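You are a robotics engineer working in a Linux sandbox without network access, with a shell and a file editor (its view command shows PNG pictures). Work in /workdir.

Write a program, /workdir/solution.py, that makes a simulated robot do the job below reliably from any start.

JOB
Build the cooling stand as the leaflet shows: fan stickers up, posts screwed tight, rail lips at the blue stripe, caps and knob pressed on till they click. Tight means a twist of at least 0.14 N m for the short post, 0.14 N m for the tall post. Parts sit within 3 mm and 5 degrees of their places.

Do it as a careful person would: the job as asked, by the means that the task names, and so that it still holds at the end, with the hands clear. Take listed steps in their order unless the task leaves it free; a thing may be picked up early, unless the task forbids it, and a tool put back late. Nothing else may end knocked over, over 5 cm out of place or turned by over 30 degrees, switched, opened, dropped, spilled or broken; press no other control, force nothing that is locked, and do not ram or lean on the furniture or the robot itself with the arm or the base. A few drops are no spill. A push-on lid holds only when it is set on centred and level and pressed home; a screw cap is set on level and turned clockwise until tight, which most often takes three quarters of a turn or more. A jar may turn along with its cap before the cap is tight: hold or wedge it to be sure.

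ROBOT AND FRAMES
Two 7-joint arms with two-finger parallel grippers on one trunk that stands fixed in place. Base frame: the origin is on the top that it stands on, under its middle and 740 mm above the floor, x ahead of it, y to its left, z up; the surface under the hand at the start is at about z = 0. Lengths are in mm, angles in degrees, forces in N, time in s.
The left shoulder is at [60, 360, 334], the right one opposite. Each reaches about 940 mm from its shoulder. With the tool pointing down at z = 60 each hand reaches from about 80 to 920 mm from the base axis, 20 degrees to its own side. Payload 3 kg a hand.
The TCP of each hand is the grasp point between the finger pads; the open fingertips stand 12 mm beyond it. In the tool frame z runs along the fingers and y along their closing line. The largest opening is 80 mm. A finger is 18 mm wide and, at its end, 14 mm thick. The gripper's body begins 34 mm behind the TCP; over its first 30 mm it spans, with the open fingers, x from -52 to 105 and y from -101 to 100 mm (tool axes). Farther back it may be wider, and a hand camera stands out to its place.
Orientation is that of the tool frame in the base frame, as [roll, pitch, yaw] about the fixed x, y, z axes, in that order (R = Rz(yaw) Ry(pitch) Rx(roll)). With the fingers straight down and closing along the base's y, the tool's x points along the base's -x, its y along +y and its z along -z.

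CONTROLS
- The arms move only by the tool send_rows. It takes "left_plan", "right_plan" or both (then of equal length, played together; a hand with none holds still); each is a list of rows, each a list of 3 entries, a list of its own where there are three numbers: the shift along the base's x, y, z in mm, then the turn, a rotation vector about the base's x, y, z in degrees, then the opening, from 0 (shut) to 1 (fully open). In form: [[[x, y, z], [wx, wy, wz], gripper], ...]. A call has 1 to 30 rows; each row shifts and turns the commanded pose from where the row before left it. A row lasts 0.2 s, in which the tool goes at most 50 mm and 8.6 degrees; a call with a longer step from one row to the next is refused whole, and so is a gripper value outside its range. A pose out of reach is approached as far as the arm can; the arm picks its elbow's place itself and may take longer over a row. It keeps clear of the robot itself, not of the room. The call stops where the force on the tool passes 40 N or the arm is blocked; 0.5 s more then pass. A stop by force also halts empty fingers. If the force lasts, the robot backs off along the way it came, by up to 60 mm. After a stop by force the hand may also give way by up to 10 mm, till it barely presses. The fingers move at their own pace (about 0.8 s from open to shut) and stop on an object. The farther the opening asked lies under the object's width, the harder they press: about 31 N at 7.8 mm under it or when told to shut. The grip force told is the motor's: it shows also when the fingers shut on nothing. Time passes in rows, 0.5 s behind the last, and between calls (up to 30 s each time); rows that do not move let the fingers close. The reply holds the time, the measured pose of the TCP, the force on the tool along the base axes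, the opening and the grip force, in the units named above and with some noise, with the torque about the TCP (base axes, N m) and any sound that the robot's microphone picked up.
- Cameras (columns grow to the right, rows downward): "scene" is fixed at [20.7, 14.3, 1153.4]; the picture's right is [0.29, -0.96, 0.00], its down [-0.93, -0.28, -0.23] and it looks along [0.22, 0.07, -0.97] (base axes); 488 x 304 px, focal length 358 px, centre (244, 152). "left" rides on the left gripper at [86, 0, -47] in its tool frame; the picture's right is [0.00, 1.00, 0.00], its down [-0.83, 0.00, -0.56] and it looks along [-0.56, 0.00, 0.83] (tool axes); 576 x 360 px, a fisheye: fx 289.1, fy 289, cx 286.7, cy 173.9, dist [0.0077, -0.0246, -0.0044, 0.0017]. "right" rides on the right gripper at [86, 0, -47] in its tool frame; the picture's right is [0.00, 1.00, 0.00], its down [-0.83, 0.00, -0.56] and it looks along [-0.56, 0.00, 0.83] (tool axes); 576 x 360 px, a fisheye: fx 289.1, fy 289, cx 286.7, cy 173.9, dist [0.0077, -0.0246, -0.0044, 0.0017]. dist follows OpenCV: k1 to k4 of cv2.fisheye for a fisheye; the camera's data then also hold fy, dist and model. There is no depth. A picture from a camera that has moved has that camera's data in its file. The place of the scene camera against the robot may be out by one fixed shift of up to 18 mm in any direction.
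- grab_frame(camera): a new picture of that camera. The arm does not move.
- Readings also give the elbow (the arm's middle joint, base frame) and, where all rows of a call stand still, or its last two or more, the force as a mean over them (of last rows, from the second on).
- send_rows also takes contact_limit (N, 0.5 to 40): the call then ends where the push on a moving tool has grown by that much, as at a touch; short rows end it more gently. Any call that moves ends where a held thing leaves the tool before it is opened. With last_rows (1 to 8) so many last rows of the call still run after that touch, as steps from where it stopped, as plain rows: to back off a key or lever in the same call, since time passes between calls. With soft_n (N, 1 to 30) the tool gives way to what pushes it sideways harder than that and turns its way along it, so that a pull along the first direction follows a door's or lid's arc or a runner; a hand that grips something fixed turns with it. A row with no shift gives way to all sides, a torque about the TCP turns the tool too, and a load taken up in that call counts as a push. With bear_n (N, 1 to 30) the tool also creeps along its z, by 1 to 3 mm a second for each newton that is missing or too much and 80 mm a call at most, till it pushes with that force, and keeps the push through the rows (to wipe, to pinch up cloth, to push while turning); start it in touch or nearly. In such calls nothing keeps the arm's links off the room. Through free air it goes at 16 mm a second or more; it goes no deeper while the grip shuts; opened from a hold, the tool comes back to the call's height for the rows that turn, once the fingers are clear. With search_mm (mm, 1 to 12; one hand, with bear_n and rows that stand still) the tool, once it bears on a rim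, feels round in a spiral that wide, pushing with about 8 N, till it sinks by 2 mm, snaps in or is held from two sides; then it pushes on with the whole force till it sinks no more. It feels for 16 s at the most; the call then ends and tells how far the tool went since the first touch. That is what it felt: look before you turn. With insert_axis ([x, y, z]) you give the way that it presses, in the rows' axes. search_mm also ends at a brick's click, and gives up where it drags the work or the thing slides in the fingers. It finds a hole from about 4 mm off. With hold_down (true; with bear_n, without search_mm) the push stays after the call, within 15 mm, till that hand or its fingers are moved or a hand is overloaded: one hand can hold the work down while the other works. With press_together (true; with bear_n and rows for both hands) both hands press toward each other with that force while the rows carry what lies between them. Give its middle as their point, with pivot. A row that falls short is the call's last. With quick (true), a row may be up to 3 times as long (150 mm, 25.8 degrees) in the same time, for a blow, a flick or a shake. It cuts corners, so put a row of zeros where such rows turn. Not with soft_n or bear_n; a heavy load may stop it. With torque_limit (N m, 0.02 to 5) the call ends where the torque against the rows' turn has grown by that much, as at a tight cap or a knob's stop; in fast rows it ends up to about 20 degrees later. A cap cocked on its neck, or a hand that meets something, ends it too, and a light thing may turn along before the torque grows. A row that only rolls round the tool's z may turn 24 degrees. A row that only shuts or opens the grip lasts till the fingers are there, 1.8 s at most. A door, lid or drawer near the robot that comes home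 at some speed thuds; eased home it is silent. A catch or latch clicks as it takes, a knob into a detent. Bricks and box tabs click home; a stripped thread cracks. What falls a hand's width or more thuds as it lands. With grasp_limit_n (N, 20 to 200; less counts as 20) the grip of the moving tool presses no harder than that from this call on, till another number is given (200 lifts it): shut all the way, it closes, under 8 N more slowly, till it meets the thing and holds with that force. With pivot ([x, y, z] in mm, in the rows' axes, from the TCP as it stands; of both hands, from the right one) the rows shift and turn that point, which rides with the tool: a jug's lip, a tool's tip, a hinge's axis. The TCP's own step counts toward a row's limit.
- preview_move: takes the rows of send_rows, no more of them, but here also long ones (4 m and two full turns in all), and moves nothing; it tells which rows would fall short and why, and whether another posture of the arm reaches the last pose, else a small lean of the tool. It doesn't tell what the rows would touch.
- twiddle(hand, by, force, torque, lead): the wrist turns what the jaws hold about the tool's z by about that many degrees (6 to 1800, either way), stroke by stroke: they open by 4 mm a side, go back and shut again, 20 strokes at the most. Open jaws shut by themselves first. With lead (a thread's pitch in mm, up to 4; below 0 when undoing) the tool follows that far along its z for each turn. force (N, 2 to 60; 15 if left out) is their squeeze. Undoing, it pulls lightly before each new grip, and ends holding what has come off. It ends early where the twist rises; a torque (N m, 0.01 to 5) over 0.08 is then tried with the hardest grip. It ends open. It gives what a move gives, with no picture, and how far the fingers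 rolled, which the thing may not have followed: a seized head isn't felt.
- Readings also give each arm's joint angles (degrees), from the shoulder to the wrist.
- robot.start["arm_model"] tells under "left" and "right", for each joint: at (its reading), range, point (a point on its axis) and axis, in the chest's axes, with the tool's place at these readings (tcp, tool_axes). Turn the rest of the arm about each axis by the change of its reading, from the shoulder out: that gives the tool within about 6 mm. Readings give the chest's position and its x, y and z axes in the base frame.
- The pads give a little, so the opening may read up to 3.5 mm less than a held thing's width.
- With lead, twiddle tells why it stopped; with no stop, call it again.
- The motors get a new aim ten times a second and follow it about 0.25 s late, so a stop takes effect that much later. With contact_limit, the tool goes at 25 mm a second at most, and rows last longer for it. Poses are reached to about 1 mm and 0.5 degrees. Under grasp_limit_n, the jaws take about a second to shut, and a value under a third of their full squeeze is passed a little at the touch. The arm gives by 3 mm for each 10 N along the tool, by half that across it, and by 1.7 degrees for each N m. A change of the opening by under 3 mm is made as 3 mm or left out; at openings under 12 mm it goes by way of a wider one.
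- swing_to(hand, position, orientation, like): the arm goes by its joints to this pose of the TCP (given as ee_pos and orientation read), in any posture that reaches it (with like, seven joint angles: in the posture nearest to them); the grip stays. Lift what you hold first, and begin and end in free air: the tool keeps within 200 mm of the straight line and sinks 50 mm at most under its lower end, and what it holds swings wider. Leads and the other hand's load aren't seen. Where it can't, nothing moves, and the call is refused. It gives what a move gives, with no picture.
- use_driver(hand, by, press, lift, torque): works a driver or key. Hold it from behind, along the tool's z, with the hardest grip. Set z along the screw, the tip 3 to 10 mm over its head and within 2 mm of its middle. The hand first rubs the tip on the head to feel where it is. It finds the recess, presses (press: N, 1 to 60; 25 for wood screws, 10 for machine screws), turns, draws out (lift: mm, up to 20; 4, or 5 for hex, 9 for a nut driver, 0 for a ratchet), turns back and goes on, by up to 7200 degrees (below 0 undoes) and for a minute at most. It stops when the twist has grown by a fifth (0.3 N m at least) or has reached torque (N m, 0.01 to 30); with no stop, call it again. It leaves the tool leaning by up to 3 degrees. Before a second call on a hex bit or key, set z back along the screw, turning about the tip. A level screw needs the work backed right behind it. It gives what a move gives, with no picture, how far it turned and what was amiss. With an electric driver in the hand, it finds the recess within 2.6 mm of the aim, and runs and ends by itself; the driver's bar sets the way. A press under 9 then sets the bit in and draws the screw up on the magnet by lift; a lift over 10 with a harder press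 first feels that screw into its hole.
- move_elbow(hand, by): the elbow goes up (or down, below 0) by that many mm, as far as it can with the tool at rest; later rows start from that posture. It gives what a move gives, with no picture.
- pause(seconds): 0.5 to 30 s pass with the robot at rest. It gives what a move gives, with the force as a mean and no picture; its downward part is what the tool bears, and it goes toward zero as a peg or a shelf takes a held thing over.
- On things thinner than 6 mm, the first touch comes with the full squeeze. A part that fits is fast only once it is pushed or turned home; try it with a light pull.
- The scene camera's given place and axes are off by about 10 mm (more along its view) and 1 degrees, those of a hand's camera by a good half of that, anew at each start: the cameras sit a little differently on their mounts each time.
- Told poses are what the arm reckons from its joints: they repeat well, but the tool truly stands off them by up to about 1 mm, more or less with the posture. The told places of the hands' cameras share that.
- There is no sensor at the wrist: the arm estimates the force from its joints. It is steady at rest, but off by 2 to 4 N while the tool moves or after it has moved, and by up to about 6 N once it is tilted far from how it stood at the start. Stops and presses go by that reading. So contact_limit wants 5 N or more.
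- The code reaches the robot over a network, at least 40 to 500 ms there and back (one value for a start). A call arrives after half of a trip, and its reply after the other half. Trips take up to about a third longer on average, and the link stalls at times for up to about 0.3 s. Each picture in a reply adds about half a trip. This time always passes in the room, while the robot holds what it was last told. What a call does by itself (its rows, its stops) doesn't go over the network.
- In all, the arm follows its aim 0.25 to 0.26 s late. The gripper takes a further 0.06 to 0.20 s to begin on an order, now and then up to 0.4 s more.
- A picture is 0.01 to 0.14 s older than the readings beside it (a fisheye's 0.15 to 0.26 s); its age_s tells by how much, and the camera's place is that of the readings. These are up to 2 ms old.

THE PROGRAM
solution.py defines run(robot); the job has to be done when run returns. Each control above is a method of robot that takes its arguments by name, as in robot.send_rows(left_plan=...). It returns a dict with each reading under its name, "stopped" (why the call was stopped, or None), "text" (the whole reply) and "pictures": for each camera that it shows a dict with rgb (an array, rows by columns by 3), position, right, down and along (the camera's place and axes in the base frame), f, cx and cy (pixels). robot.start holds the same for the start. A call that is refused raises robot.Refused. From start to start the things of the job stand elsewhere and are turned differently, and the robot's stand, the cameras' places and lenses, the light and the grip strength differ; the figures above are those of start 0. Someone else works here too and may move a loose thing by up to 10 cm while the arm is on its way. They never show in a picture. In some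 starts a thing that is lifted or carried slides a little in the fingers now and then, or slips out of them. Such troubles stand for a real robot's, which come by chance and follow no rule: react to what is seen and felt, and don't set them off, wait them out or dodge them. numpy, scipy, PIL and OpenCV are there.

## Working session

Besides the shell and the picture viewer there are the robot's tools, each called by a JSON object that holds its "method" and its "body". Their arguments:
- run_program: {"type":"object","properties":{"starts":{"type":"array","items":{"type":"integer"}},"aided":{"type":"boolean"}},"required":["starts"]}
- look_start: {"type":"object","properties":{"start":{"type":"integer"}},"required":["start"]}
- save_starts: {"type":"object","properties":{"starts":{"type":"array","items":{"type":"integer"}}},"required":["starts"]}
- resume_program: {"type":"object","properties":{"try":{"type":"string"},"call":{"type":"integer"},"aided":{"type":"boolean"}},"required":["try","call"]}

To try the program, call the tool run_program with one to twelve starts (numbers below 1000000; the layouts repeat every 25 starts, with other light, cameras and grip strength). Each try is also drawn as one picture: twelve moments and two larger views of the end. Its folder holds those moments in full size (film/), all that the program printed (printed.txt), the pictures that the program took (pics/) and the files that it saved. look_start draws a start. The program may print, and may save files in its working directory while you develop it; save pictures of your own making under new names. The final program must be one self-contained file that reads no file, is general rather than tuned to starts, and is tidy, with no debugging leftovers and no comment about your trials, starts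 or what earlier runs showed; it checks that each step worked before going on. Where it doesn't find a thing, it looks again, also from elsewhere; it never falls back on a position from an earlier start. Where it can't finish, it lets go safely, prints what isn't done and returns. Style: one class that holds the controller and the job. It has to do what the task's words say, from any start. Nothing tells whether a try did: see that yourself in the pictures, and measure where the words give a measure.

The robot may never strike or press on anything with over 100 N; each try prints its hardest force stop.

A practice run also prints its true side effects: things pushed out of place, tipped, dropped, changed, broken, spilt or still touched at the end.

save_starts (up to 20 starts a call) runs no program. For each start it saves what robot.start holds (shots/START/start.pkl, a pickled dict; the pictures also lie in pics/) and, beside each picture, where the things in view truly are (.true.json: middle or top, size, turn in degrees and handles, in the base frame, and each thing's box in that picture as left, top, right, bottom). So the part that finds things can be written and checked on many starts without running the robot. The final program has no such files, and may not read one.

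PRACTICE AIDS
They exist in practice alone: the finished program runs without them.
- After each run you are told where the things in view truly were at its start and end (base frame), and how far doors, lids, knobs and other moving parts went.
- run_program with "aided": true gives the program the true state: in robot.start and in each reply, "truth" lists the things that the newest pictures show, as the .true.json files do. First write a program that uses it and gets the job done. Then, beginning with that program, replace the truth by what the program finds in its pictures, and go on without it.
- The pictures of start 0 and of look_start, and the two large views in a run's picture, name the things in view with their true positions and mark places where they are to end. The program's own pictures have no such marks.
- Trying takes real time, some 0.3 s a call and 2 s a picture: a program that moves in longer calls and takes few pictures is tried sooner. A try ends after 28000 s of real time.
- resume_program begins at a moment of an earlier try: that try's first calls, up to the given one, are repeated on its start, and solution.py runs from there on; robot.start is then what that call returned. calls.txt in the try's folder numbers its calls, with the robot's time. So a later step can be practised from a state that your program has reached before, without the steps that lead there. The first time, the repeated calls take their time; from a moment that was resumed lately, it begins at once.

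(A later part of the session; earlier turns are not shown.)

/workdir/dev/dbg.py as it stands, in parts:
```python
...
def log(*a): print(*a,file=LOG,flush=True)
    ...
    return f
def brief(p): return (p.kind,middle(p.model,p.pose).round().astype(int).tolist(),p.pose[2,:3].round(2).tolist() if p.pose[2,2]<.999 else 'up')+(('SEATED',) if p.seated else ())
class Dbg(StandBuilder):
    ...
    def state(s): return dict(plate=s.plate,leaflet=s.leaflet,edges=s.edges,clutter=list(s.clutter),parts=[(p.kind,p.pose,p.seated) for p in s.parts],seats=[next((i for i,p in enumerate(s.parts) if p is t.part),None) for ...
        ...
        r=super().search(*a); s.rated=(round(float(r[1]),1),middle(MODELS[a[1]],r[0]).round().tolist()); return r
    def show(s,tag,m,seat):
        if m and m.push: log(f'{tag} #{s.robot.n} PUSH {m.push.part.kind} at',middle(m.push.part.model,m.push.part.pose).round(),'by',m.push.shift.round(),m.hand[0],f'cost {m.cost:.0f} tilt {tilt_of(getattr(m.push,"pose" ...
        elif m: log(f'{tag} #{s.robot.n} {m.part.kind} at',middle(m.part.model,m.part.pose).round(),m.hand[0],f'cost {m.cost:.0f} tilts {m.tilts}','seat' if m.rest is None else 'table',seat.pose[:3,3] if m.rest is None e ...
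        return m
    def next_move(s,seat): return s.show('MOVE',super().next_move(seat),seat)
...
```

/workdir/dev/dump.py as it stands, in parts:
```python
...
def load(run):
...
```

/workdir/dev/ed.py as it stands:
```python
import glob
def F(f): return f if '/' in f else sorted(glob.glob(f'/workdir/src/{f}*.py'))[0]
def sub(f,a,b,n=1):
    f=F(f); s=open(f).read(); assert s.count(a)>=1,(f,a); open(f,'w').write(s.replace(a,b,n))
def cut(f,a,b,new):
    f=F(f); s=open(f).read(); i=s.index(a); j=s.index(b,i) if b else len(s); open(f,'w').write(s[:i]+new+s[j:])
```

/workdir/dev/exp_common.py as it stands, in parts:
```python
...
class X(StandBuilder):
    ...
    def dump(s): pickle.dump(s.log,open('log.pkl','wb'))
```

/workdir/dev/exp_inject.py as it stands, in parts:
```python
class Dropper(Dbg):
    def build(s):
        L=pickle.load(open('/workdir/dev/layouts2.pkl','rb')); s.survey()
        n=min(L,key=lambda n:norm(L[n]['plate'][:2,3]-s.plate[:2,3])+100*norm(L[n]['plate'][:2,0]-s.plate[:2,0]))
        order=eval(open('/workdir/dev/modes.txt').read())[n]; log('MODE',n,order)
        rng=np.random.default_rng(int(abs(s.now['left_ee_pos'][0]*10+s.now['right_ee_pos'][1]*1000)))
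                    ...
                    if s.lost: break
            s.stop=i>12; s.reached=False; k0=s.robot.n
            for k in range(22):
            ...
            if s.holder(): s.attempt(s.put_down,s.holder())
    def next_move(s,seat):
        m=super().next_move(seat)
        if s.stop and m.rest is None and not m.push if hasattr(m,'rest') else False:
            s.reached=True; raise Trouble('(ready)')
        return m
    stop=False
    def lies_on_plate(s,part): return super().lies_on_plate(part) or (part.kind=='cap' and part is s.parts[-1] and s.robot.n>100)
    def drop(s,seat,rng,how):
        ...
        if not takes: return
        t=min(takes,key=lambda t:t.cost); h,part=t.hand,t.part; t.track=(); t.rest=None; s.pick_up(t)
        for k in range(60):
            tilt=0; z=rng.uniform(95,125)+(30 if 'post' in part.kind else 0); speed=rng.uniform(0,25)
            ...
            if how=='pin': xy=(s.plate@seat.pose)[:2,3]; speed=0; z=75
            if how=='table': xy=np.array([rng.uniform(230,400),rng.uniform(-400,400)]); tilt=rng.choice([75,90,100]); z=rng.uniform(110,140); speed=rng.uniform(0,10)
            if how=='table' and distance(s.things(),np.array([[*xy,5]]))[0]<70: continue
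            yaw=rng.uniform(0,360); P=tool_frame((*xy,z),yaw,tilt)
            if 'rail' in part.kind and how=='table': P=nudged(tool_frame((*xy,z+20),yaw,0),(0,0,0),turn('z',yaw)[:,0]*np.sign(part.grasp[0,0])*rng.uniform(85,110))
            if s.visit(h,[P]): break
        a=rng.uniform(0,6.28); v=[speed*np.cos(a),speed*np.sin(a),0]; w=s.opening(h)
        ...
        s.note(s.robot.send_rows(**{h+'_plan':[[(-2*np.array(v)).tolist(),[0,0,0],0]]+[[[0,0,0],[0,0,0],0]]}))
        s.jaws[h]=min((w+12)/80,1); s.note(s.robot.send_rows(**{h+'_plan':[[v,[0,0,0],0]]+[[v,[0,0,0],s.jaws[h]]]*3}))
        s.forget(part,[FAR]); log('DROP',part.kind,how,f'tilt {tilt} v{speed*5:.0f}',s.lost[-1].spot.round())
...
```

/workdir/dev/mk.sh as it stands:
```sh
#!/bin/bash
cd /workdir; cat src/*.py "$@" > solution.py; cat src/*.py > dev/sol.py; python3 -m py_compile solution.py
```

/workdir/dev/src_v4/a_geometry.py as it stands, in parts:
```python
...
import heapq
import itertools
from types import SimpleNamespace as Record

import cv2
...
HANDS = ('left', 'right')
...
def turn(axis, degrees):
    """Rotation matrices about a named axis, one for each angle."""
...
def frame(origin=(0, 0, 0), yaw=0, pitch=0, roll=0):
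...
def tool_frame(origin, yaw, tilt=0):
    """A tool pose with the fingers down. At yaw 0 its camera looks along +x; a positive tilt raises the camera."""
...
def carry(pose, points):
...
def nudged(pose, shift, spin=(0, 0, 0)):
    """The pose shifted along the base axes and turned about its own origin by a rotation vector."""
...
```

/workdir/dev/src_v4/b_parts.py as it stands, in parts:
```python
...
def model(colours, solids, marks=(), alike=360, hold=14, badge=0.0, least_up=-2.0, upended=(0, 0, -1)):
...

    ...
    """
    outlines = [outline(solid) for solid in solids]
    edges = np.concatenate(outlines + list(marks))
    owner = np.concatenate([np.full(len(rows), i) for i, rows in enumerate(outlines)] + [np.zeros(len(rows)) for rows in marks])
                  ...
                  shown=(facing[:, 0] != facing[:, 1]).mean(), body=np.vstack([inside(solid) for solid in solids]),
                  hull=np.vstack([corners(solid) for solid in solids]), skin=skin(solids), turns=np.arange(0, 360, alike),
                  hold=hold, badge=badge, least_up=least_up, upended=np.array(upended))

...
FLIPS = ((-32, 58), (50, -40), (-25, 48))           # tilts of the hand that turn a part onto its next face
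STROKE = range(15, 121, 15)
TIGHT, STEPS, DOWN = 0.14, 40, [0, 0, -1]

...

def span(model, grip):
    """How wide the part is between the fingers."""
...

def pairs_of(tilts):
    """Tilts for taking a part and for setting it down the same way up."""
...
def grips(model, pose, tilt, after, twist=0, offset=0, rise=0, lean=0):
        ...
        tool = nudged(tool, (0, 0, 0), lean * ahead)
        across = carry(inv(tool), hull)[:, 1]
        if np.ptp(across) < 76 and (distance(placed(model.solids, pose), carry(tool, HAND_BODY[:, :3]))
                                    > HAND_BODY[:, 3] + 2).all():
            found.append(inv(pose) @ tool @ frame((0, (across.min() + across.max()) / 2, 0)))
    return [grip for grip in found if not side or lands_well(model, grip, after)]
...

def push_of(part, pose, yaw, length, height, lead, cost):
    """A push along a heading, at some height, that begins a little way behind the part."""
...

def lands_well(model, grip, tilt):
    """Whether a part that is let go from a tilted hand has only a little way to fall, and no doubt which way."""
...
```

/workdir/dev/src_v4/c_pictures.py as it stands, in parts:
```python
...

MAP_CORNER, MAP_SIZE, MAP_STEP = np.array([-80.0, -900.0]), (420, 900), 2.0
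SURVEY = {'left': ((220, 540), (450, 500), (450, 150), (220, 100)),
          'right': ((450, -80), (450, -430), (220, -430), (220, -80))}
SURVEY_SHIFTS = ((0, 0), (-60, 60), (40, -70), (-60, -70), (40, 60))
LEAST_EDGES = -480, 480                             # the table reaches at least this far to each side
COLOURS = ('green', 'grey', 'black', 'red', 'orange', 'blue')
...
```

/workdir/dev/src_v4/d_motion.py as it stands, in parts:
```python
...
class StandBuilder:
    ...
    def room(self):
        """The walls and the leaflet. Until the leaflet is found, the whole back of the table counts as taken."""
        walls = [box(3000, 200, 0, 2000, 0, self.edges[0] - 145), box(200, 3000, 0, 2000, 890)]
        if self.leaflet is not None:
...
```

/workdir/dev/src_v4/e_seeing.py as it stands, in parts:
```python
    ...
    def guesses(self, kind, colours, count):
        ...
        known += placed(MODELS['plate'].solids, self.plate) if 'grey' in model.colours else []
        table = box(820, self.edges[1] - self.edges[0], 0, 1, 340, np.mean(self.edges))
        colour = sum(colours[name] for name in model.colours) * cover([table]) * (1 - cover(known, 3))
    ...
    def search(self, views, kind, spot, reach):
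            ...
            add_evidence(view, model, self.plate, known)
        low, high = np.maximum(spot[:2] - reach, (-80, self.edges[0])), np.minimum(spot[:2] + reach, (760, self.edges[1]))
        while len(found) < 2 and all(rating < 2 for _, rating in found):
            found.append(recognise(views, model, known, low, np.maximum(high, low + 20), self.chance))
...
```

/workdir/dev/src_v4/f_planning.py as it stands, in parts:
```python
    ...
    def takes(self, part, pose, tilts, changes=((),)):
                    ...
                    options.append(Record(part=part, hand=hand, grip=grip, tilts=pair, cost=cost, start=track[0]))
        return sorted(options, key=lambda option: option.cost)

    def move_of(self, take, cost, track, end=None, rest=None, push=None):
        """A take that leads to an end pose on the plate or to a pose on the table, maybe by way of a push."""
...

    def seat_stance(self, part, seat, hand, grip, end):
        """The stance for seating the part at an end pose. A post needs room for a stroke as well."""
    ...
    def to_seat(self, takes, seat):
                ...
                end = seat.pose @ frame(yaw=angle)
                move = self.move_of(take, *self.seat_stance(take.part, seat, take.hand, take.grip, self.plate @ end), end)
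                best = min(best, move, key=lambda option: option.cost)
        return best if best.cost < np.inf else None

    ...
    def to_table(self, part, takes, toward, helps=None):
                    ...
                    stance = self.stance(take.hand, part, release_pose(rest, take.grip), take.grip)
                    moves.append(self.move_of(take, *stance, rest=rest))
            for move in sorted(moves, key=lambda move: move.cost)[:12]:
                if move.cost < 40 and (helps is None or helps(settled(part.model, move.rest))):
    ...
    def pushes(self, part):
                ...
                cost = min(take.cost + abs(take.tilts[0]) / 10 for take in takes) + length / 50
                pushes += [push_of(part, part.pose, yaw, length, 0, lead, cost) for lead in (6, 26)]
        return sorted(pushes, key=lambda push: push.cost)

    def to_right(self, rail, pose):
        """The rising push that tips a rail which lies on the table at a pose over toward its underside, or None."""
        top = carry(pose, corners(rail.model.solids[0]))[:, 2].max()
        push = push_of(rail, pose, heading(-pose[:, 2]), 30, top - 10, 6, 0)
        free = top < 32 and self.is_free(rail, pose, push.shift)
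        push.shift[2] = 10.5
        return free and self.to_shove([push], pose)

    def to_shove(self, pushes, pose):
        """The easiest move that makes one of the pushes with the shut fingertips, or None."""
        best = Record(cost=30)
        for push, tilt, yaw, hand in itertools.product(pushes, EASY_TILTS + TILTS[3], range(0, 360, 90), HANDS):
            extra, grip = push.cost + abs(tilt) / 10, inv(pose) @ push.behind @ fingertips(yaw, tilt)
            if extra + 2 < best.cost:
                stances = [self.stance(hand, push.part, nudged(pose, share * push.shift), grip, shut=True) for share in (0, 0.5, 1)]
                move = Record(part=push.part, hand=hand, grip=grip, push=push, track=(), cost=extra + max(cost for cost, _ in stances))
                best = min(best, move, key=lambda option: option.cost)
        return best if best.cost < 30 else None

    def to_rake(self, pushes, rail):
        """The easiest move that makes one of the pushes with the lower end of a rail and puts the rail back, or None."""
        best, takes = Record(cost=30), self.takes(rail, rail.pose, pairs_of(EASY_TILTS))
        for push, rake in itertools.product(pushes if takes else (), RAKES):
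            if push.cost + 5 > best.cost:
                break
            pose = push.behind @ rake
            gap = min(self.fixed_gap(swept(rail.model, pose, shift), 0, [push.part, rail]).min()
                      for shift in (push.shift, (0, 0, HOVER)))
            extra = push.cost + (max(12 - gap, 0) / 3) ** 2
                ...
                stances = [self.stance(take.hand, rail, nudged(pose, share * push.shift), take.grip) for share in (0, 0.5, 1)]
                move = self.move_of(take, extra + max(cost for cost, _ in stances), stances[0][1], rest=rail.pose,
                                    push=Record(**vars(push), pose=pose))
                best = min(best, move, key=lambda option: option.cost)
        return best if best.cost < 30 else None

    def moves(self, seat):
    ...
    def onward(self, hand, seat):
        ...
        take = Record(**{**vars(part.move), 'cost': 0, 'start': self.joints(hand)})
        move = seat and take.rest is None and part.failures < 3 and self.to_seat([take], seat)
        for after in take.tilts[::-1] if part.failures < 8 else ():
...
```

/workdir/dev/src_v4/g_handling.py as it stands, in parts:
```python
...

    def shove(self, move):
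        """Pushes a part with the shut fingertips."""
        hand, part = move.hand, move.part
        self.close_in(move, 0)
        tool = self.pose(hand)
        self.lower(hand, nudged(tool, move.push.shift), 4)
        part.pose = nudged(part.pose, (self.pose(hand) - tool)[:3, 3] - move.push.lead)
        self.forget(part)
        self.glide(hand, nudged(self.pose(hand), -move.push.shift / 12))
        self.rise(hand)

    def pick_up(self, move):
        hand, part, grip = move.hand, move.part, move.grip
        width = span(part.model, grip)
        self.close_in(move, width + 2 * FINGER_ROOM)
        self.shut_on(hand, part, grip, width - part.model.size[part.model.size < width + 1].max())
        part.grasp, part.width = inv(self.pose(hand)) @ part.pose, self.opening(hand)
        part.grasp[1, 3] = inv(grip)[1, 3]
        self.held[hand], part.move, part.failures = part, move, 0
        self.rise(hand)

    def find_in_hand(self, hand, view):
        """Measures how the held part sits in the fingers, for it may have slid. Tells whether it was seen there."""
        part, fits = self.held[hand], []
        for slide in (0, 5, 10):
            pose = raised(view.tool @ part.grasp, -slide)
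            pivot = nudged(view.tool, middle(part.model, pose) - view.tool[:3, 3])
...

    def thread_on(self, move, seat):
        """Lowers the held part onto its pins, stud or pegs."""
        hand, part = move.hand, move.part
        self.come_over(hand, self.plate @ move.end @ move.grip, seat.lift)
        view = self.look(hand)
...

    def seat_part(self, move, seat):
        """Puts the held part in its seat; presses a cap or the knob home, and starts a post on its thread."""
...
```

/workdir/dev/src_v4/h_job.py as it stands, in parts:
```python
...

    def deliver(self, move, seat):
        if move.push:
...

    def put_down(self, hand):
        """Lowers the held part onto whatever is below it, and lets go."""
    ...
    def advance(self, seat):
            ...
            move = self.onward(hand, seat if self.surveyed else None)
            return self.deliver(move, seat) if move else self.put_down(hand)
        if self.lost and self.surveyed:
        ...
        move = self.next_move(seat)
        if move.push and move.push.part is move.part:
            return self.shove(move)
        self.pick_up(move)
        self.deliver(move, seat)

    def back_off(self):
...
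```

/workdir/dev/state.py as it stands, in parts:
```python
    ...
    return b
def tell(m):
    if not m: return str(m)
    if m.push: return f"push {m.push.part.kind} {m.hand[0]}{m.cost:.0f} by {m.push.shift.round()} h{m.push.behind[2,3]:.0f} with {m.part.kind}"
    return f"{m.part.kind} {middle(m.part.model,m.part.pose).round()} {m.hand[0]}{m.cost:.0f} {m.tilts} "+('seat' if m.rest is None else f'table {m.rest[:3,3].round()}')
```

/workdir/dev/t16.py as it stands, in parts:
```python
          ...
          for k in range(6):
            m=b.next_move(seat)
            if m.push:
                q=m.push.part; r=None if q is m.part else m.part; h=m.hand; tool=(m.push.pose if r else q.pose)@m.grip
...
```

```bash
cd /workdir && cat > /tmp/e1.py <<'E'
import sys; sys.path.insert(0,'/workdir/dev')
from ed import *
sub('d_m',"box(3000, 200, 0, 2000, 0, self.edges[0] - 145), box(200, 3000, 0, 2000, 890)]","box(3000, 200, 0, 2000, 0, self.edges[0] - 100), box(200, 3000, 0, 2000, TABLE_BACK + 95)]")
sub('c_p',"LEAST_EDGES = -480, 480                             # the table reaches at least this far to each side",
 "LEAST_EDGES = -515, 515                             # the table reaches at least this far to each side\nTABLE_FRONT, TABLE_BACK = -80, 755")
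sub('c_p',"MAP_CORNER, MAP_SIZE, MAP_STEP = np.array([-80.0, -900.0]), (420, 900), 2.0\n","")
sub('c_p',"TABLE_FRONT, TABLE_BACK = -80, 755\n","TABLE_FRONT, TABLE_BACK = -80, 755\nMAP_CORNER, MAP_SIZE, MAP_STEP = np.array([TABLE_FRONT, -900.0]), (420, 900), 2.0\n")
sub('e_s',"table = box(820, self.edges[1] - self.edges[0], 0, 1, 340, np.mean(self.edges))","table = box(TABLE_BACK - TABLE_FRONT - 15, np.ptp(self.edges), 0, 1, (TABLE_FRONT + TABLE_BACK) / 2, np.mean(self.edges))")
sub('e_s',"        low, high = np.maximum(spot[:2] - reach, (-80, self.edges[0])), np.minimum(spot[:2] + reach, (760, self.edges[1]))\n",
 "        low = np.maximum(spot[:2] - reach, (TABLE_FRONT, self.edges[0]))\n        high = np.minimum(spot[:2] + reach, (TABLE_BACK, self.edges[1]))\n")
# section between the fingers
sub('b_p',"hull=np.vstack([corners(solid) for solid in solids]), skin","hulls=hulls, hull=np.vstack(hulls), skin")
sub('b_p',"    outlines = [outline(solid) for solid in solids]\n    edges","    outlines, hulls = list(map(outline, solids)), list(map(corners, solids))\n    edges")
cut('b_p',"def span(model, grip):","def pairs_of",'''def section(model, grip):
    """Where the part begins and ends along the closing line, as far as it lies between the fingers."""
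    body, *others = (carry(inv(grip), hull) for hull in model.hulls)
    across = np.vstack([body] + [hull for hull in others if hull[:, 0].min() < 14 and hull[:, 0].max() > -14])[:, 1]
    return across.min(), across.max()


def span(model, grip):
    return np.ptp(section(model, grip))


''')
sub('b_p','''        across = carry(inv(tool), hull)[:, 1]
''','''        across = section(model, inv(pose) @ tool)
''')
sub('b_p',"frame((0, (across.min() + across.max()) / 2, 0))","frame((0, np.mean(across), 0))")
cut('b_p',"def push_of(","def lands_well",'''def push_of(part, pose, yaw, length, lead, cost):
    """A push over the table along a heading, which begins by some lead behind the part."""
    way = frame((*middle(part.model, pose)[:2], 0), yaw)
    back = section(part.model, inv(pose) @ way @ frame(yaw=-90))[0]
    return Record(part=part, behind=way @ frame((back - lead, 0, 0)), lead=lead * way[:3, 0], cost=cost + lead / 20,
                  shift=(length + lead) * way[:3, 0])


def tipping_edge(pose):
    """For a rail on its side, a frame whose z is the edge over which it tips onto its underside."""
    return frame((*pose[:2, 3], 0), heading(-pose[:, 2]), 0, -90)


''')
sub('b_p',"STROKE = range(15, 121, 15)\n","""SHOVES = list(itertools.product(range(0, 360, 90), EASY_TILTS + TILTS[3]))      # yaws and tilts of a pushing hand
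UNDERHAND = ((180, 32), (0, -32))                   # those with the fingertips ahead, as a wedge
ROLL, STROKE = 29, range(15, 121, 15)
""")
sub('f_p',"push_of(part, part.pose, yaw, length, 0, lead, cost)","push_of(part, part.pose, yaw, length, lead, cost)")
cut('f_p',"    def move_of(","    def seat_stance",'''    def move_of(self, take, cost, track, action, **details):
        """A take that leads on to an action, which has a cost and some postures of its own."""
        cost += take.cost + (norm(track[0] - take.start) / 40 if cost < np.inf else 0)
        return Record(**{**vars(take), 'cost': cost, 'track': track, 'action': action, **details})

''')
sub('f_p',"""                move = self.move_of(take, *self.seat_stance(take.part, seat, take.hand, take.grip, self.plate @ end), end)
                best = min(best, move, key=lambda option: option.cost)
""","""                stance = self.seat_stance(take.part, seat, take.hand, take.grip, self.plate @ end)
                best = min(best, self.move_of(take, *stance, self.seat_part, seat=seat, end=end), key=COST)
""")
sub('f_p',"self.move_of(take, *stance, rest=rest)","self.move_of(take, *stance, self.set_down, rest=rest)")
cut('f_p',"    def to_right(","    def to_rake",'''    def to_right(self, rail, pose):
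        """The easiest move that tips a rail on the table over toward its underside, or None.

        Upside down, it is prised up by a rising push. On its side, it is taken by its top and rolled.
        """
        push = push_of(rail, pose, heading(-pose[:, 2]), 22, 5, 0)
        if middle(rail.model, pose)[2] > 15 or not self.is_free(rail, pose, push.shift):
            return None
        if pose[2, 2] < -0.5:
            push.shift[2] = 12
            return self.to_shove([push], pose, UNDERHAND)
        rolled = altered(pose, (0, 0, 0, 0, 0, ROLL), tipping_edge(pose))
        return easiest([self.move_of(take, *self.stance(take.hand, rail, rolled, take.grip), self.roll)
                        for take in self.takes(rail, pose, [(0, 0)], [(0, offset, 15) for offset in (0, -0.3, 0.3)])])

    def to_shove(self, pushes, pose, attitudes=SHOVES):
        """The easiest move that makes one of the pushes with the shut fingertips, or None."""
        best = Record(cost=HARD)
        for push, (yaw, tilt), hand in itertools.product(pushes, attitudes, HANDS):
            extra, grip = push.cost + abs(tilt) / 10, inv(pose) @ push.behind @ fingertips(yaw, tilt)
            if extra + 2 < best.cost:
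                cost = extra + max(self.stance(hand, push.part, nudged(pose, share * push.shift), grip, shut=True)[0]
                                   for share in (0, 0.5, 1))
                move = Record(part=push.part, hand=hand, grip=grip, cost=cost, track=(), action=self.shove, push=push)
                best = min(best, move, key=COST)
        return easiest([best])

''')
sub('f_p',"best, takes = Record(cost=30),","best, takes = Record(cost=HARD),")
sub('f_p',"""stances[0][1], rest=rail.pose,
                                    push=Record(**vars(push), pose=pose))
                best = min(best, move, key=lambda option: option.cost)
        return best if best.cost < 30 else None
""","""stances[0][1], self.rake,
                                    rest=rail.pose, push=Record(**vars(push), pose=pose))
                best = min(best, move, key=COST)
        return easiest([best])
""")
sub('f_p',"key=lambda option: option.cost","key=COST",9)
sub('f_p',"key=lambda move: move.cost","key=COST",9)
sub('a_g',"import itertools\n","import itertools\nfrom operator import attrgetter\n")
sub('b_p',"TIGHT, STEPS, DOWN","COST, HARD = attrgetter('cost'), 30\nTIGHT, STEPS, DOWN")
sub('b_p',"def pairs_of(",'''def easiest(options):
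    """The option that costs least, or None if all are too hard."""
    return min((option for option in options if option.cost < HARD), key=COST, default=None)


def pairs_of(''')
sub('f_p',"move = seat and take.rest is None and part.failures","move = seat and take.action == self.seat_part and part.failures")
cut('g_h',"    def shove(","    def pick_up",'''    def shove(self, move):
        """Pushes a part with the shut fingertips."""
        hand, part = move.hand, move.part
        self.close_in(move, 0)
        tool = self.pose(hand)
        for shift in (1.4 * move.push.lead, move.push.shift):
            self.lower(hand, nudged(tool, shift), 3)
        part.pose = nudged(part.pose, (self.pose(hand) - tool)[:3, 3] - move.push.lead)
        self.forget(part)
        self.glide(hand, nudged(self.pose(hand), -move.push.shift / 12))
        self.rise(hand)

    def roll(self, move):
        """Takes a rail by its top and rolls it on its edge as far as the hand can lean; loosened, the fingers nudge it over."""
        hand, rail = move.hand, move.part
        self.close_in(move, span(rail.model, move.grip) + 2 * FINGER_ROOM)
        self.shut_on(hand, rail, move.grip)
        edge = tipping_edge(rail.pose)
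        rail.pose = altered(rail.pose, (0, 0, 0, 0, 0, 90), edge)
        self.forget(rail)
        self.send(hand, self.rows_round(hand, edge, ROLL), contact_limit=15)
        self.grip(hand, self.opening(hand) + 7)
        self.lower(hand, nudged(self.pose(hand), 9 * edge[:3, 0]), 2)
        self.rise(hand)

''')
sub('g_h',"    def thread_on(self, move, seat):","    def thread_on(self, move):")
sub('g_h','''pegs."""
        hand, part = move.hand, move.part
''','''pegs."""
        hand, part, seat = move.hand, move.part, move.seat
''')
sub('g_h',"def seat_part(self, move, seat):","def seat_part(self, move):")
sub('g_h',"""        hand, part = move.hand, move.part
        self.thread_on(move, seat)""","""        hand, part, seat = move.hand, move.part, move.seat
        self.thread_on(move)""")
cut('h_j',"    def deliver(","    def put_down","")
sub('h_j',"return self.deliver(move, seat) if move else","return move.action(move) if move else")
sub('h_j',"""        if move.push and move.push.part is move.part:
            return self.shove(move)
        self.pick_up(move)
        self.deliver(move, seat)
""","""        if move.action not in (self.shove, self.roll):
            self.pick_up(move)
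        return move.action(move)
""")
cut('/workdir/dev/dbg.py',"    def show(s,","    def next_move",'''    def show(s,tag,m,seat):
        if m: log(f'{tag} #{s.robot.n}',tell(m))
        return m
''')
TELL='''def tell(m):
    if not m: return str(m)
    a=m.action.__name__; t=f"{a} {m.part.kind} at {middle(m.part.model,m.part.pose).round()} {m.hand[0]}{m.cost:.0f}"
    if a in ('shove','rake'): return t+f" {m.push.part.kind if a=='rake' else ''} by {m.push.shift.round()} tilt {tilt_of(getattr(m.push,'pose',m.part.pose)@m.grip):.0f}"
    return t+f" {m.tilts}"+(f" {m.rest[:3,3].round()}" if a=='set_down' else '')
'''
sub('/workdir/dev/dbg.py',"def brief(p)",TELL+"def brief(p)")
cut('/workdir/dev/state.py',"def tell(m)",None,TELL)
sub('/workdir/dev/exp_inject.py',"if s.stop and m.rest is None and not m.push if hasattr(m,'rest') else False:","if s.stop and m.action==s.seat_part:")
sub('/workdir/dev/exp_inject.py',"t.rest=None;","t.action=s.set_down;")
sub('/workdir/dev/t16.py',"            m=b.next_move(seat)\n","            m=b.next_move(seat); m.push=getattr(m,'push',None); m.rest=getattr(m,'rest',None)\n")
import pickle
L=pickle.load(open('/workdir/dev/layouts2.pkl','rb')); L[2]['edges']=(-529,898); pickle.dump(L,open('/workdir/dev/layouts2.pkl','wb'))
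E
python /tmp/e1.py && bash dev/mk.sh && cat > dev/t64.py <<'E'
from state import *
for run,i in (('030_start13',4),('030_start14',-1),('028_start73',-1)):
    b=builder(run,i); b.surveyed=True
    r=[p for p in b.parts if p.kind=='lipped rail']
    print(run,[(middle(p.model,p.pose),p.pose[2,:3]) for p in r])
    if r: t=time.time(); print(tell(b.next_move(b.seats[17])),time.time()-t)
E
cd dev && python t64.py; (OMP_NUM_THREADS=1 python t16.py 0 2 4 6 8 10 12 14 16 18 20 22 24 > /tmp/p0.txt 2>&1 & OMP_NUM_THREADS=1 python t16.py 1 3 5 7 9 11 13 15 17 19 21 23 > /tmp/p1.txt 2>&1; wait); cat /tmp/p0.txt /tmp/p1.txt | awk '{o=$1" "$2; for(i=3;i<=NF;i++) if($i !~ /^[a-z]:[lr][0-9]+(\/-?[0-9]+)?(\^[0-9]+)?P?$/) o=o" "$i; print o}'
```

```text
030_start13 [(array([ 203.9, -281.8,   12. ]), array([-0.,  1.,  0.]))]
set_down lipped rail at [ 204. -282.   12.] l3 (30, 30) [ 317. -251.   12.] 0.5627539157867432
030_start14 [(array([471.7, 576.6,  12. ]), array([0., 1., 0.]))]
roll lipped rail at [472. 577.  12.] l4 (0, 0) 0.2862975597381592
028_start73 [(array([207. , 508.2,  11.9]), array([ 0. , -0.6, -0.8]))]
shove lipped rail at [207. 508.  12.] l7  by [-27.   0.  12.] tilt 32 0.27943921089172363
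Still running in the background as job /tmp/bash_jobs.1000/efb0777fe265 (pid 3918).
```

```bash
cat /tmp/p0.txt /tmp/p1.txt | awk '{o=$1" "$2; for(i=3;i<=NF;i++) if($i !~ /^[a-z]:[lr][0-9]+(\/-?[0-9]+)?(\^[0-9]+)?P?$/) o=o" "$i; print o}' | cut -c1-400; ps aux | grep t16 | head -3
```

```text
0 47s s:l5/50>r2 s:r4/50>r11/-15 t:r5/-32>r1 t:r9/-32>r14^158
2 49s s:r1>l9/-32>r11/-15 s:r6/50>r2 t:l4/-32>r6^183 t:r7/-32>l3^154 p:~r5>r3^186
4 44s c:r4/-15>l8 s:l7/-32>r11/-15 s:l5/-32>l4 t:l3/-32>r4 t:l3/-32>l1 l:l6/30^187>r5^156
6 46s f:r2/-15>r7 f:l6/55>l7 c:l5/55>l7 s:l4>l14/-32>r3 s:l5/-32>l2 t:l4/-32>l5^157 t:r11>l7/-32>l1 p:r10/30^187>l2
8 48s f:r1/-30>r10 c:r9/55>l7 s:l9>r12/-32>r7/15 t:r10>r5/-32>l1 t:r5/-32>r33^205 l:~l4/15>r5
10 38s f:r4/-30>r7 c:l4/-30>l7 t:l7>l11/-32>r9^163 t:r9/-32>l2 p:~r3/30^213>l8^160
12 52s f:r4/-15>r7 f:l13/-15>l28 c:l6/-32>r11 s:r4/50>r4 s:r4/50>r12/-30 t:r5/-32>l2 t:l3>r5/-32>r13^155
14 43s f:l13/45>l19 g:r9/-15>r4 s:l5/-32>l1 s:l8/-32>r4 t:r11/-32>r3 t:l4/-32>r15^189
16 48s f:r5/-15>l7 c:l6/-15>l6 s:l7/-32>l4^167 t:r7>r4/-32>r3 t:r5/-32>l1
18 33s s:r10/-32^205>r6 s:l1>l15/-32>l2 t:l6/-32>l1
20 170s f:r3/55>r7 c:r14/-15>l6 c:<push cap [-38. 141.] lipped rail l12/0>l1/-15>l7 s:l3>l11/-32>l2 t:l4>r8/-32>l5^152 t:r9>r8/-32>r9^154
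22 41s f:r10/-15>r7 c:l5/-30>l7 s:r27/-32>r5 s:r5/50>l2 t:r6/-32>l4 t:l4/-32>l1
24 340s f:~r4/-30>r8 c:[short post]l2/-15><push cap [-83. 144.] lipped rail l9/12>r22 s:r5/50>r12^159 s:r7/-32>l3 t:l2>l9/-32>r4 t:l3/-32>l1 p:~l2>r2
1 42s f:r3/-30>r7 c:l4/-32>l10 s:r10/50>r6 t:l5/-32>l1 t:r25>l5/-32>l5^150 p:l3/15>l3
3 196s c:l18/45>l7 c:l6/-30>l7 c:l9/-30>l7 c:<push cap [103. 178.] lipped rail r23/15>l7 s:l5/50>r9 s:l1>r10/-32>l2 t:r5/-32>r7 t:r15>l4/-32>l1
5 46s f:r9/-15>l8 f:l3/55>l21 c:l4/-30>l9 s:r7/50>r2 s:l1>l4/50>r4 t:r6/-32>l2
7 190s f:l2/55>l19 c:r4/-15>l10 c:<push cap [-43. 160.] lipped rail l12/12>l9 s:r6/-32>r6 s:l1>l5/50>l2 t:l6/-32>r5 t:l4>l5/-32>l1
9 38s c:l6/-15>l7 s:r9/50>l1 t:l4/-32>r10^151 t:l3/-32>l2^177
11 145s f:l16/-15^163>l7 f:r2/-30>l14 c:<push cap [ 83. -144.] lipped rail l15/0>r22 s:r5/-32>l11 t:r9>r5/-32>r12^171 t:r7/-32>r7
13 40s c:l12/-30^187>l6 s:l5/-32>l2 t:r9/-32>l4^151 t:l3/-32>r5
15 41s f:r4/-30>r9 c:l7/-15>l6 s:l1>r6/-32>l3 s:r7/-32>l1 t:r8/-32>l8^154 t:r8/-32>l2 p:~r9>l4
17 41s f:r5/-30>r7 c:l7/-30>l7 s:l10/-32>l1 t:r5/-32>r14^213 t:r18>l5/-32>l3^152
19 212s c:<push cap [ 103. -103.] lipped rail l11/3>l3/-30>l7 s:l5/-32>l1 t:l10>l6/-32>r11^165 t:l3/-32>l2
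21 43s f:r8/45>r7 c:r5/55>l7 s:l2>r8/-32>l1 s:r10>r5/50>l1 t:r10/-32>l5^154 t:r5/-32>r7^154
agent     4153  0.0  0.0   4320  2696 ?        S    09:28   0:00 grep t16
```

```bash
sleep 240; tail -1 /tmp/p1.txt | cut -c1-700; ps aux | grep t16 | head -1
```

```text
23 199s f:r7 f:r2/-30>r8 f:l14/-15>r10 g:r7 g:l15^160 g:l16 c:r7 c:l10 c:r9 c:l23 c:l19^254 c:<push cap [ -27. -102.] None l15/45>r17 k:r8 s:r2 s:l4/-32>r7/-15 t:l9/-32>l1 t:l8/-32>r10 l:l7/-15>l13 p:r2^184
agent     4177  0.0  0.0   4320  2696 ?        S    09:32   0:00 grep t16
```

```bash
cd /workdir && cat > /tmp/e2.py <<'E'
import sys; sys.path.insert(0,'/workdir/dev')
from ed import *
f='/workdir/dev/exp_inject.py'
sub(f,"P=nudged(tool_frame((*xy,z+20),yaw,0),(0,0,0),turn('z',yaw)[:,0]*np.sign(part.grasp[0,0])*rng.uniform(85,110))\n",
"""P=nudged(tool_frame((*xy,130),yaw,0),(0,0,0),turn('z',yaw)[:,0]*rng.choice([-1,1])*rng.uniform(58,66)); speed=0
            if 'rail' in part.kind and how=='table' and distance(s.things()+s.fixtures(),carry(raised(P@part.grasp,-120),part.model.edges[:,0])).min()<30: continue
""")
sub(f,"for k in range(60):","for k in range(600):")
sub(f,"xy=np.array([rng.uniform(230,400),rng.uniform(-400,400)])","xy=np.array([rng.uniform(230,560),rng.uniform(-450,600)])")
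sub(f,"s.jaws[h]=min((w+12)/80,1);","s.jaws[h]=min((w+12)/80,1) if 'rail' not in part.kind else 1;")
sub(f,"    def next_move(s,seat):\n","""    def next_move(s,seat):
        r=next(p for p in s.parts if p.kind==seat.kind)
        if r.kind=='lipped rail' and r.pose[2,1]<-.9 and s.fresh:
            s.stances={}; old=r.pose; r.pose=altered(old,(0,0,0,0,0,180),frame(middle(r.model,old))); m=s.to_right(r,r.pose)
            if m: s.fresh=False; log('MOVE (reverse roll)'); return m
            r.pose=old
""")
sub(f,"s.stop=i>12;","s.stop=i>12; s.fresh=True;")
open('/workdir/dev/modes.txt','w').write(str({n:[(17,'table'),(18,'table'),(17,'table'),(17,'table'),(18,'table'),(17,'table'),(17,'table')] for n in (1,13,14,9)}))
E
python /tmp/e2.py && bash dev/mk.sh dev/dbg.py dev/exp_inject.py
```

```text
(no output)
```

{"method": "run_program", "body": {"starts": [1,13,14,9]}}

```text
start 1: the program ran to its end; ended at 1376 s after 630 calls; force stops 0; side effects: none; picture: runs/031_start1/film.png
truly, at the start (base frame, mm): cooler plate middle [256.0, 40.0, 27.0], turned 173.0 degrees; small fan middle [158.0, 265.0, 8.0], turned 60.0 degrees; fan guard middle [360.0, 270.0, 16.0], turned -90.0 degrees; small fan middle [278.0, 383.0, 8.0], turned -47.0 degrees; fan guard middle [358.0, 368.0, 16.0], turned -88.0 degrees; fan guard middle [360.0, 440.0, 16.0], turned -90.0 degrees; lipped rail middle [528.0, 346.0, 14.0], turned -112.0 degrees; plain rail middle [440.0, -275.0, 7.0], turned -90.0 degrees; pin cap middle [290.0, -216.0, 7.0], turned -32.0 degrees; pin cap middle [325.0, -433.0, 7.0], turned 15.0 degrees; short post middle [354.0, -201.0, 13.0], turned -90.0 degrees; short post middle [291.0, -150.0, 26.0], turned -76.0 degrees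; tall post middle [357.0, -330.0, 13.0], turned 177.0 degrees; tall post middle [226.0, -411.0, 13.0], turned -11.0 degrees; speed knob middle [365.0, -113.0, 8.0], turned -103.0 degrees; leaflet middle [582.0, -36.0, 133.0], turned -91.0 degrees
truly, at the end (base frame, mm): cooler plate middle [256.0, 40.0, 27.0], turned 173.0 degrees; small fan middle [158.0, 265.0, 8.0], turned 60.0 degrees; fan guard middle [360.0, 270.0, 16.0], turned -90.0 degrees; small fan middle [278.0, 383.0, 8.0], turned -47.0 degrees; fan guard middle [358.0, 368.0, 16.0], turned -88.0 degrees; small fan middle [116.0, 515.0, 8.0], turned 55.0 degrees; fan guard middle [360.0, 440.0, 16.0], turned -90.0 degrees; lipped rail middle [519.0, 535.0, 14.0], turned -121.0 degrees; plain rail middle [507.0, -433.0, 7.0], turned 66.0 degrees; pin cap middle [290.0, -216.0, 7.0], turned -32.0 degrees; pin cap middle [183.0, -221.0, 7.0], turned -14.0 degrees; pin cap middle [221.0, -193.0, 7.0], turned 92.0 degrees; pin cap middle [325.0, -433.0, 7.0], turned 15.0 degrees; short post middle [354.0, -201.0, 13.0], turned -90.0 degrees; short post middle [291.0, -150.0, 26.0], turned -76.0 degrees; tall post middle [357.0, -330.0, 13.0], turned 177.0 degrees

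start 13: the program ran to its end; ended at 2009 s after 815 calls; force stops 0; side effects: none; picture: runs/031_start13/film.png
truly, at the start (base frame, mm): cooler plate middle [303.0, 49.0, 27.0], turned -91.0 degrees; small fan middle [249.0, 273.0, 8.0], turned -82.0 degrees; fan guard middle [360.0, 267.0, 16.0], turned -92.0 degrees; small fan middle [254.0, 366.0, 8.0], turned -96.0 degrees; fan guard middle [358.0, 370.0, 16.0], turned -89.0 degrees; small fan middle [241.0, 485.0, 8.0], turned -71.0 degrees; fan guard middle [360.0, 440.0, 16.0], turned -90.0 degrees; lipped rail middle [454.0, 378.0, 14.0], turned -89.0 degrees; plain rail middle [575.0, -243.0, 7.0], turned -67.0 degrees; pin cap middle [314.0, -144.0, 7.0], turned -2.0 degrees; pin cap middle [352.0, -178.0, 7.0], turned -154.0 degrees; short post middle [208.0, -176.0, 26.0], turned -82.0 degrees; short post middle [449.0, -255.0, 13.0], turned 62.0 degrees; tall post middle [395.0, -359.0, 13.0], turned 101.0 degrees; tall post middle [313.0, -423.0, 13.0], turned -74.0 degrees; speed knob middle [288.0, -207.0, 8.0], turned 177.0 degrees
truly, at the end (base frame, mm): cooler plate middle [303.0, 49.0, 27.0], turned -91.0 degrees; small fan middle [249.0, 273.0, 8.0], turned -82.0 degrees; fan guard middle [360.0, 267.0, 16.0], turned -92.0 degrees; small fan middle [254.0, 366.0, 8.0], turned -96.0 degrees; fan guard middle [358.0, 370.0, 16.0], turned -89.0 degrees; small fan middle [241.0, 485.0, 8.0], turned -71.0 degrees; fan guard middle [347.0, 425.0, 16.0], turned -95.0 degrees; lipped rail middle [479.0, 536.0, 14.0], turned -26.0 degrees; plain rail middle [552.0, -220.0, 7.0], turned 0.0 degrees; pin cap middle [255.0, -155.0, 7.0], turned 178.0 degrees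; pin cap middle [314.0, -144.0, 7.0], turned -2.0 degrees; pin cap middle [352.0, -178.0, 7.0], turned -154.0 degrees; pin cap middle [245.0, -414.0, 7.0], turned 24.0 degrees; short post middle [208.0, -176.0, 26.0], turned -82.0 degrees; short post middle [482.0, -285.0, 13.0], turned 143.0 degrees; tall post middle [395.0, -359.0, 13.0], turned 101.0 degrees

start 14: the program ran to its end; ended at 1107 s after 474 calls; force stops 0; side effects: none; picture: runs/031_start14/film.png
truly, at the start (base frame, mm): cooler plate middle [299.0, 180.0, 27.0], turned 91.0 degrees; small fan middle [259.0, 408.0, 8.0], turned -59.0 degrees; fan guard middle [360.0, 370.0, 16.0], turned -90.0 degrees; small fan middle [156.0, 462.0, 8.0], turned 2.0 degrees; fan guard middle [360.0, 460.0, 16.0], turned -85.0 degrees; small fan middle [145.0, 605.0, 8.0], turned -156.0 degrees; fan guard middle [360.0, 540.0, 16.0], turned -90.0 degrees; lipped rail middle [460.0, 490.0, 14.0], turned 72.0 degrees; plain rail middle [491.0, -199.0, 7.0], turned -79.0 degrees; pin cap middle [277.0, -83.0, 7.0], turned 98.0 degrees; pin cap middle [312.0, -100.0, 7.0], turned -64.0 degrees; pin cap middle [287.0, -340.0, 7.0], turned -133.0 degrees; short post middle [381.0, -127.0, 13.0], turned 106.0 degrees; short post middle [339.0, -206.0, 13.0], turned -151.0 degrees; tall post middle [456.0, -286.0, 13.0], turned 149.0 degrees; tall post middle [372.0, -301.0, 13.0], turned 98.0 degrees
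truly, at the end (base frame, mm): cooler plate middle [299.0, 180.0, 27.0], turned 91.0 degrees; small fan middle [259.0, 408.0, 8.0], turned -59.0 degrees; fan guard middle [360.0, 370.0, 16.0], turned -90.0 degrees; small fan middle [156.0, 462.0, 8.0], turned 2.0 degrees; fan guard middle [360.0, 460.0, 16.0], turned -85.0 degrees; small fan middle [145.0, 605.0, 8.0], turned -156.0 degrees; fan guard middle [360.0, 540.0, 16.0], turned -90.0 degrees; lipped rail middle [491.0, 556.0, 14.0], turned -92.0 degrees; plain rail middle [372.0, -404.0, 7.0], turned -170.0 degrees; pin cap middle [277.0, -83.0, 7.0], turned 98.0 degrees; pin cap middle [312.0, -100.0, 7.0], turned -64.0 degrees; pin cap middle [179.0, -109.0, 7.0], turned 86.0 degrees; pin cap middle [162.0, -222.0, 7.0], turned -56.0 degrees; pin cap middle [287.0, -340.0, 7.0], turned -133.0 degrees; short post middle [381.0, -127.0, 13.0], turned 106.0 degrees; short post middle [339.0, -206.0, 13.0], turned -151.0 degrees

start 9: the program ran to its end; ended at 1817 s after 819 calls; force stops 0; side effects: none; picture: runs/031_start9/film.png
truly, at the start (base frame, mm): cooler plate middle [272.0, 38.0, 27.0], turned 7.0 degrees; small fan middle [218.0, 193.0, 8.0], turned -86.0 degrees; fan guard middle [360.0, 270.0, 16.0], turned -90.0 degrees; small fan middle [283.0, 276.0, 8.0], turned -125.0 degrees; fan guard middle [361.0, 367.0, 16.0], turned -91.0 degrees; small fan middle [286.0, 417.0, 8.0], turned 68.0 degrees; fan guard middle [360.0, 440.0, 16.0], turned -90.0 degrees; lipped rail middle [422.0, 381.0, 14.0], turned -93.0 degrees; plain rail middle [556.0, -230.0, 7.0], turned -170.0 degrees; pin cap middle [343.0, -130.0, 7.0], turned -3.0 degrees; pin cap middle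 [379.0, -179.0, 7.0], turned 107.0 degrees; pin cap middle [307.0, -223.0, 7.0], turned 88.0 degrees; pin cap middle [304.0, -297.0, 7.0], turned 2.0 degrees; short post middle [231.0, -112.0, 26.0], turned -108.0 degrees; short post middle [362.0, -254.0, 13.0], turned -123.0 degrees; tall post middle [468.0, -322.0, 13.0], turned 142.0 degrees
truly, at the end (base frame, mm): cooler plate middle [272.0, 38.0, 27.0], turned 7.0 degrees; small fan middle [218.0, 193.0, 8.0], turned -86.0 degrees; fan guard middle [360.0, 270.0, 16.0], turned -90.0 degrees; small fan middle [283.0, 276.0, 8.0], turned -125.0 degrees; fan guard middle [361.0, 367.0, 16.0], turned -91.0 degrees; small fan middle [291.0, 412.0, 8.0], turned 59.0 degrees; fan guard middle [353.0, 435.0, 16.0], turned -86.0 degrees; lipped rail middle [526.0, 534.0, 14.0], turned 67.0 degrees; plain rail middle [546.0, -282.0, 7.0], turned -18.0 degrees; pin cap middle [343.0, -130.0, 7.0], turned -3.0 degrees; pin cap middle [379.0, -179.0, 7.0], turned 107.0 degrees; pin cap middle [307.0, -223.0, 7.0], turned 88.0 degrees; pin cap middle [176.0, -271.0, 7.0], turned 83.0 degrees; pin cap middle [304.0, -297.0, 7.0], turned 2.0 degrees; pin cap middle [267.0, -258.0, 7.0], turned 89.0 degrees; short post middle [231.0, -112.0, 26.0], turned -108.0 degrees
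```

```bash
cd /workdir; python dev/sum.py 031_start1 031_start13 031_start14 031_start9 | sed -e 's/TROUBLE #[0-9]* v[0-9]* (ready) | //g; s/ lipped rail//g; s/ plain rail/ P/g; s/#[0-9]* seat_part[^|]*| //g; s/RESULT//g; s/ table//g' | cut -c1-600; grep -c leant runs/031*/debug.log
```

```text
== 031_start1

DROP | s2[485,603,7],'up' |  ready 32 calls | #115 set_down P r3 (-15, -15) | s3[500,-360,7],'up' |  P ready 40 calls | 
DROP | s5[551,463,13],[0.0,-0.57,-0.82] | #207 shove l5  by [-21. -16.  12.] tilt 32 | s6[537,452,12],[-0.0,-1.0,-0.0] | (reverse roll) | s7[547,459,13],[0.0,-0.57,-0.82] | #265 shove l4  by [-21. -16.  12.] tilt 32 | s8[535,450,12],[-0.0,-1.0,0.0] | #294 roll l5 (0, 0) | s9[523,440,7],'up' |  ready 148 calls | 
DROP | s11[514,588,13],[0.0,-0.57,-0.82] | #370 shove l4  by [-27.  -4.  12.] tilt 32 | s12[498,586,12],[-0.0,-1.0,0.0] | (reverse roll) | s13[511,588,13],[0.0,-0.57,-0.82] | #428 shove l4  by [-27.  -4.  12.] tilt 32 | s14[495,586,12],[-0.0,-1.0,0.0] | #457 roll l4 (0, 0) | s15[486,584,7],'up' |  ready 148 calls | 
DROP P | s17[507,-433,7],'up' |  P ready 33 calls | 
DROP | s19[552,525,7],'up' |  ready 30 calls | 
DROP | s21[519,535,7],'up' |  ready 32 calls | END 1376.0 1475s real 465s cpu 630 calls left: ['fan', 'fan', 'fan', '
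== 031_start13

DROP | s2[510,554,12],[-0.0,-1.0,0.0] | (reverse roll) | s3[505,542,13],[0.0,-0.57,-0.82] | #144 shove l5  by [12. 24. 12.] tilt 32 | s4[513,559,12],[0.0,-1.0,0.0] | #175 roll l2 (0, 0) | s5[520,573,7],'up' |  ready 122 calls | 
DROP P | s7[541,-363,7],'up' |  P ready 31 calls | 
DROP | s9[470,639,12],[-0.0,1.0,0.0] | #301 roll l2 (0, 0) | s10[476,654,7],'up' |  ready 61 calls | 
DROP | s12[402,510,12],[-0.0,-0.57,-0.82] | #376 set_down l3 (0, 0) | s13[516,480,13],[0.0,-0.57,-0.82] | #412 set_down l3 (0, 0) | s14[515,479,12],[-0.0,-0.57,-0.82] | #450 shove l4  by [-13. -23.  12.] tilt 32 | s15[507,465,12],[-0.0,-1.0,-0.0] | (reverse roll) | s16[513,475,13],[-0.0,-0.57,-0.82] | #509 shove l4  by [-13. -23.  12.] tilt 32 | s17[504,461,12],[-0.0,-1.0,-0.0] | #538 set_down l3 (0, 0) | s18[504,461,12],[-0.0,-1.0,0.0] | #576 roll l2 (0, 0) | s19[516,453,7],'up' |  ready 263 calls | 
DROP P | s21[552,-219,7],'up' |  P ready 33 calls | 
DROP | s23[462,633,12],[0.0,1.0,0.0] | #709 roll l6 (0, 0) | s24[454,621,7],'up' |  ready 62 calls | 
DROP | s26[473,523,12],[-0.0,1.0,0.0] | #786 roll l2 (0, 0) | s27[479,536,7],'up' |  ready 61 calls | END 2008.0 1892s real 532s cpu 815 calls left: ['fan', 'fan', 'fan', '
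== 031_start14
TROUBLE #73 v18 the is no longer where it was | s2[461,423,7],'up' | #105 set_down l4 (-15, -15) | s3[461,425,7],'up' |  ready 67 calls | 
DROP P | s5[441,-401,7],'up' |  P ready 39 calls | 
DROP | s7[562,617,7],'up' |  ready 31 calls | 
DROP | s9[446,533,12],[-0.0,1.0,-0.0] | #290 roll l2 (0, 0) | s10[462,532,7],'up' |  ready 61 calls | 
DROP P | s12[371,-404,7],'up' |  P ready 40 calls | 
DROP | s14[486,557,7],'up' |  ready 33 calls | 
DROP | s16[491,556,7],'up' |  ready 33 calls | END 1106.9 1253s real 398s cpu 474 calls left: ['fan', 'fan', 'fan', '
== 031_start9

DROP | s2[610,534,12],[-0.0,1.0,0.0] | #113 roll l3 (0, 0) | s3[596,541,7],'up' |  ready 56 calls | 
DROP P | s5[555,-429,12],[-0.0,-1.0,0.0] | #186 roll P r2 (0, 0) | s6[559,-442,7],'up' |  P ready 58 calls | 
DROP | s8[299,522,13],[-0.0,-0.57,-0.82] | #266 set_down l9 (0, 0) | s9[298,523,13],[0.0,-0.57,-0.82] | #304 shove l7  by [-13.  23.  12.] tilt 32 | s10[289,539,12],[-0.0,-1.0,0.0] | #341 roll l6 (0, 0) | s11[282,552,7],'up' |  ready 138 calls | 
DROP | s13[391,478,12],[-0.0,-0.57,-0.82] | #423 set_down l8 (0, 0) | TROUBLE #437 v86 the slipped out of the left hand | s15[523,568,12],[0.0,1.0,-0.0] | #472 roll l3 (0, 0) | s16[519,556,12],[0.0,1.0,-0.0] | #501 roll l3 (0, 0) | s17[515,541,7],'up' |  ready 141 calls | 
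DROP P | s19[545,-282,7],'up' |  P ready 32 calls | 
DROP | s21[535,593,13],[0.0,-0.57,-0.82] | #627 shove l5  by [15. 22. 12.] tilt 32 | s22[544,607,12],[0.0,-1.0,-0.0] | (reverse roll) | s23[539,599,13],[0.0,-0.57,-0.82] | #684 shove l5  by [15. 22. 12.] tilt 32 | s24[549,614,12],[0.0,-1.0,-0.0] | #712 roll l2 (0, 0) | s25[555,623,7],'up' |  ready 145 calls | 
DROP | s27[538,528,12],[-0.0,1.0,0.0] | #790 roll l3 (0, 0) | s28[525,534,7],'up' |  ready 63 calls | END 1817.0 1813s real 567s cpu 819 calls left: ['fan', 'fan', 'fan', '
runs/031_start1/debug.log:0
runs/031_start13/debug.log:0
runs/031_start14/debug.log:0
runs/031_start9/debug.log:0
```

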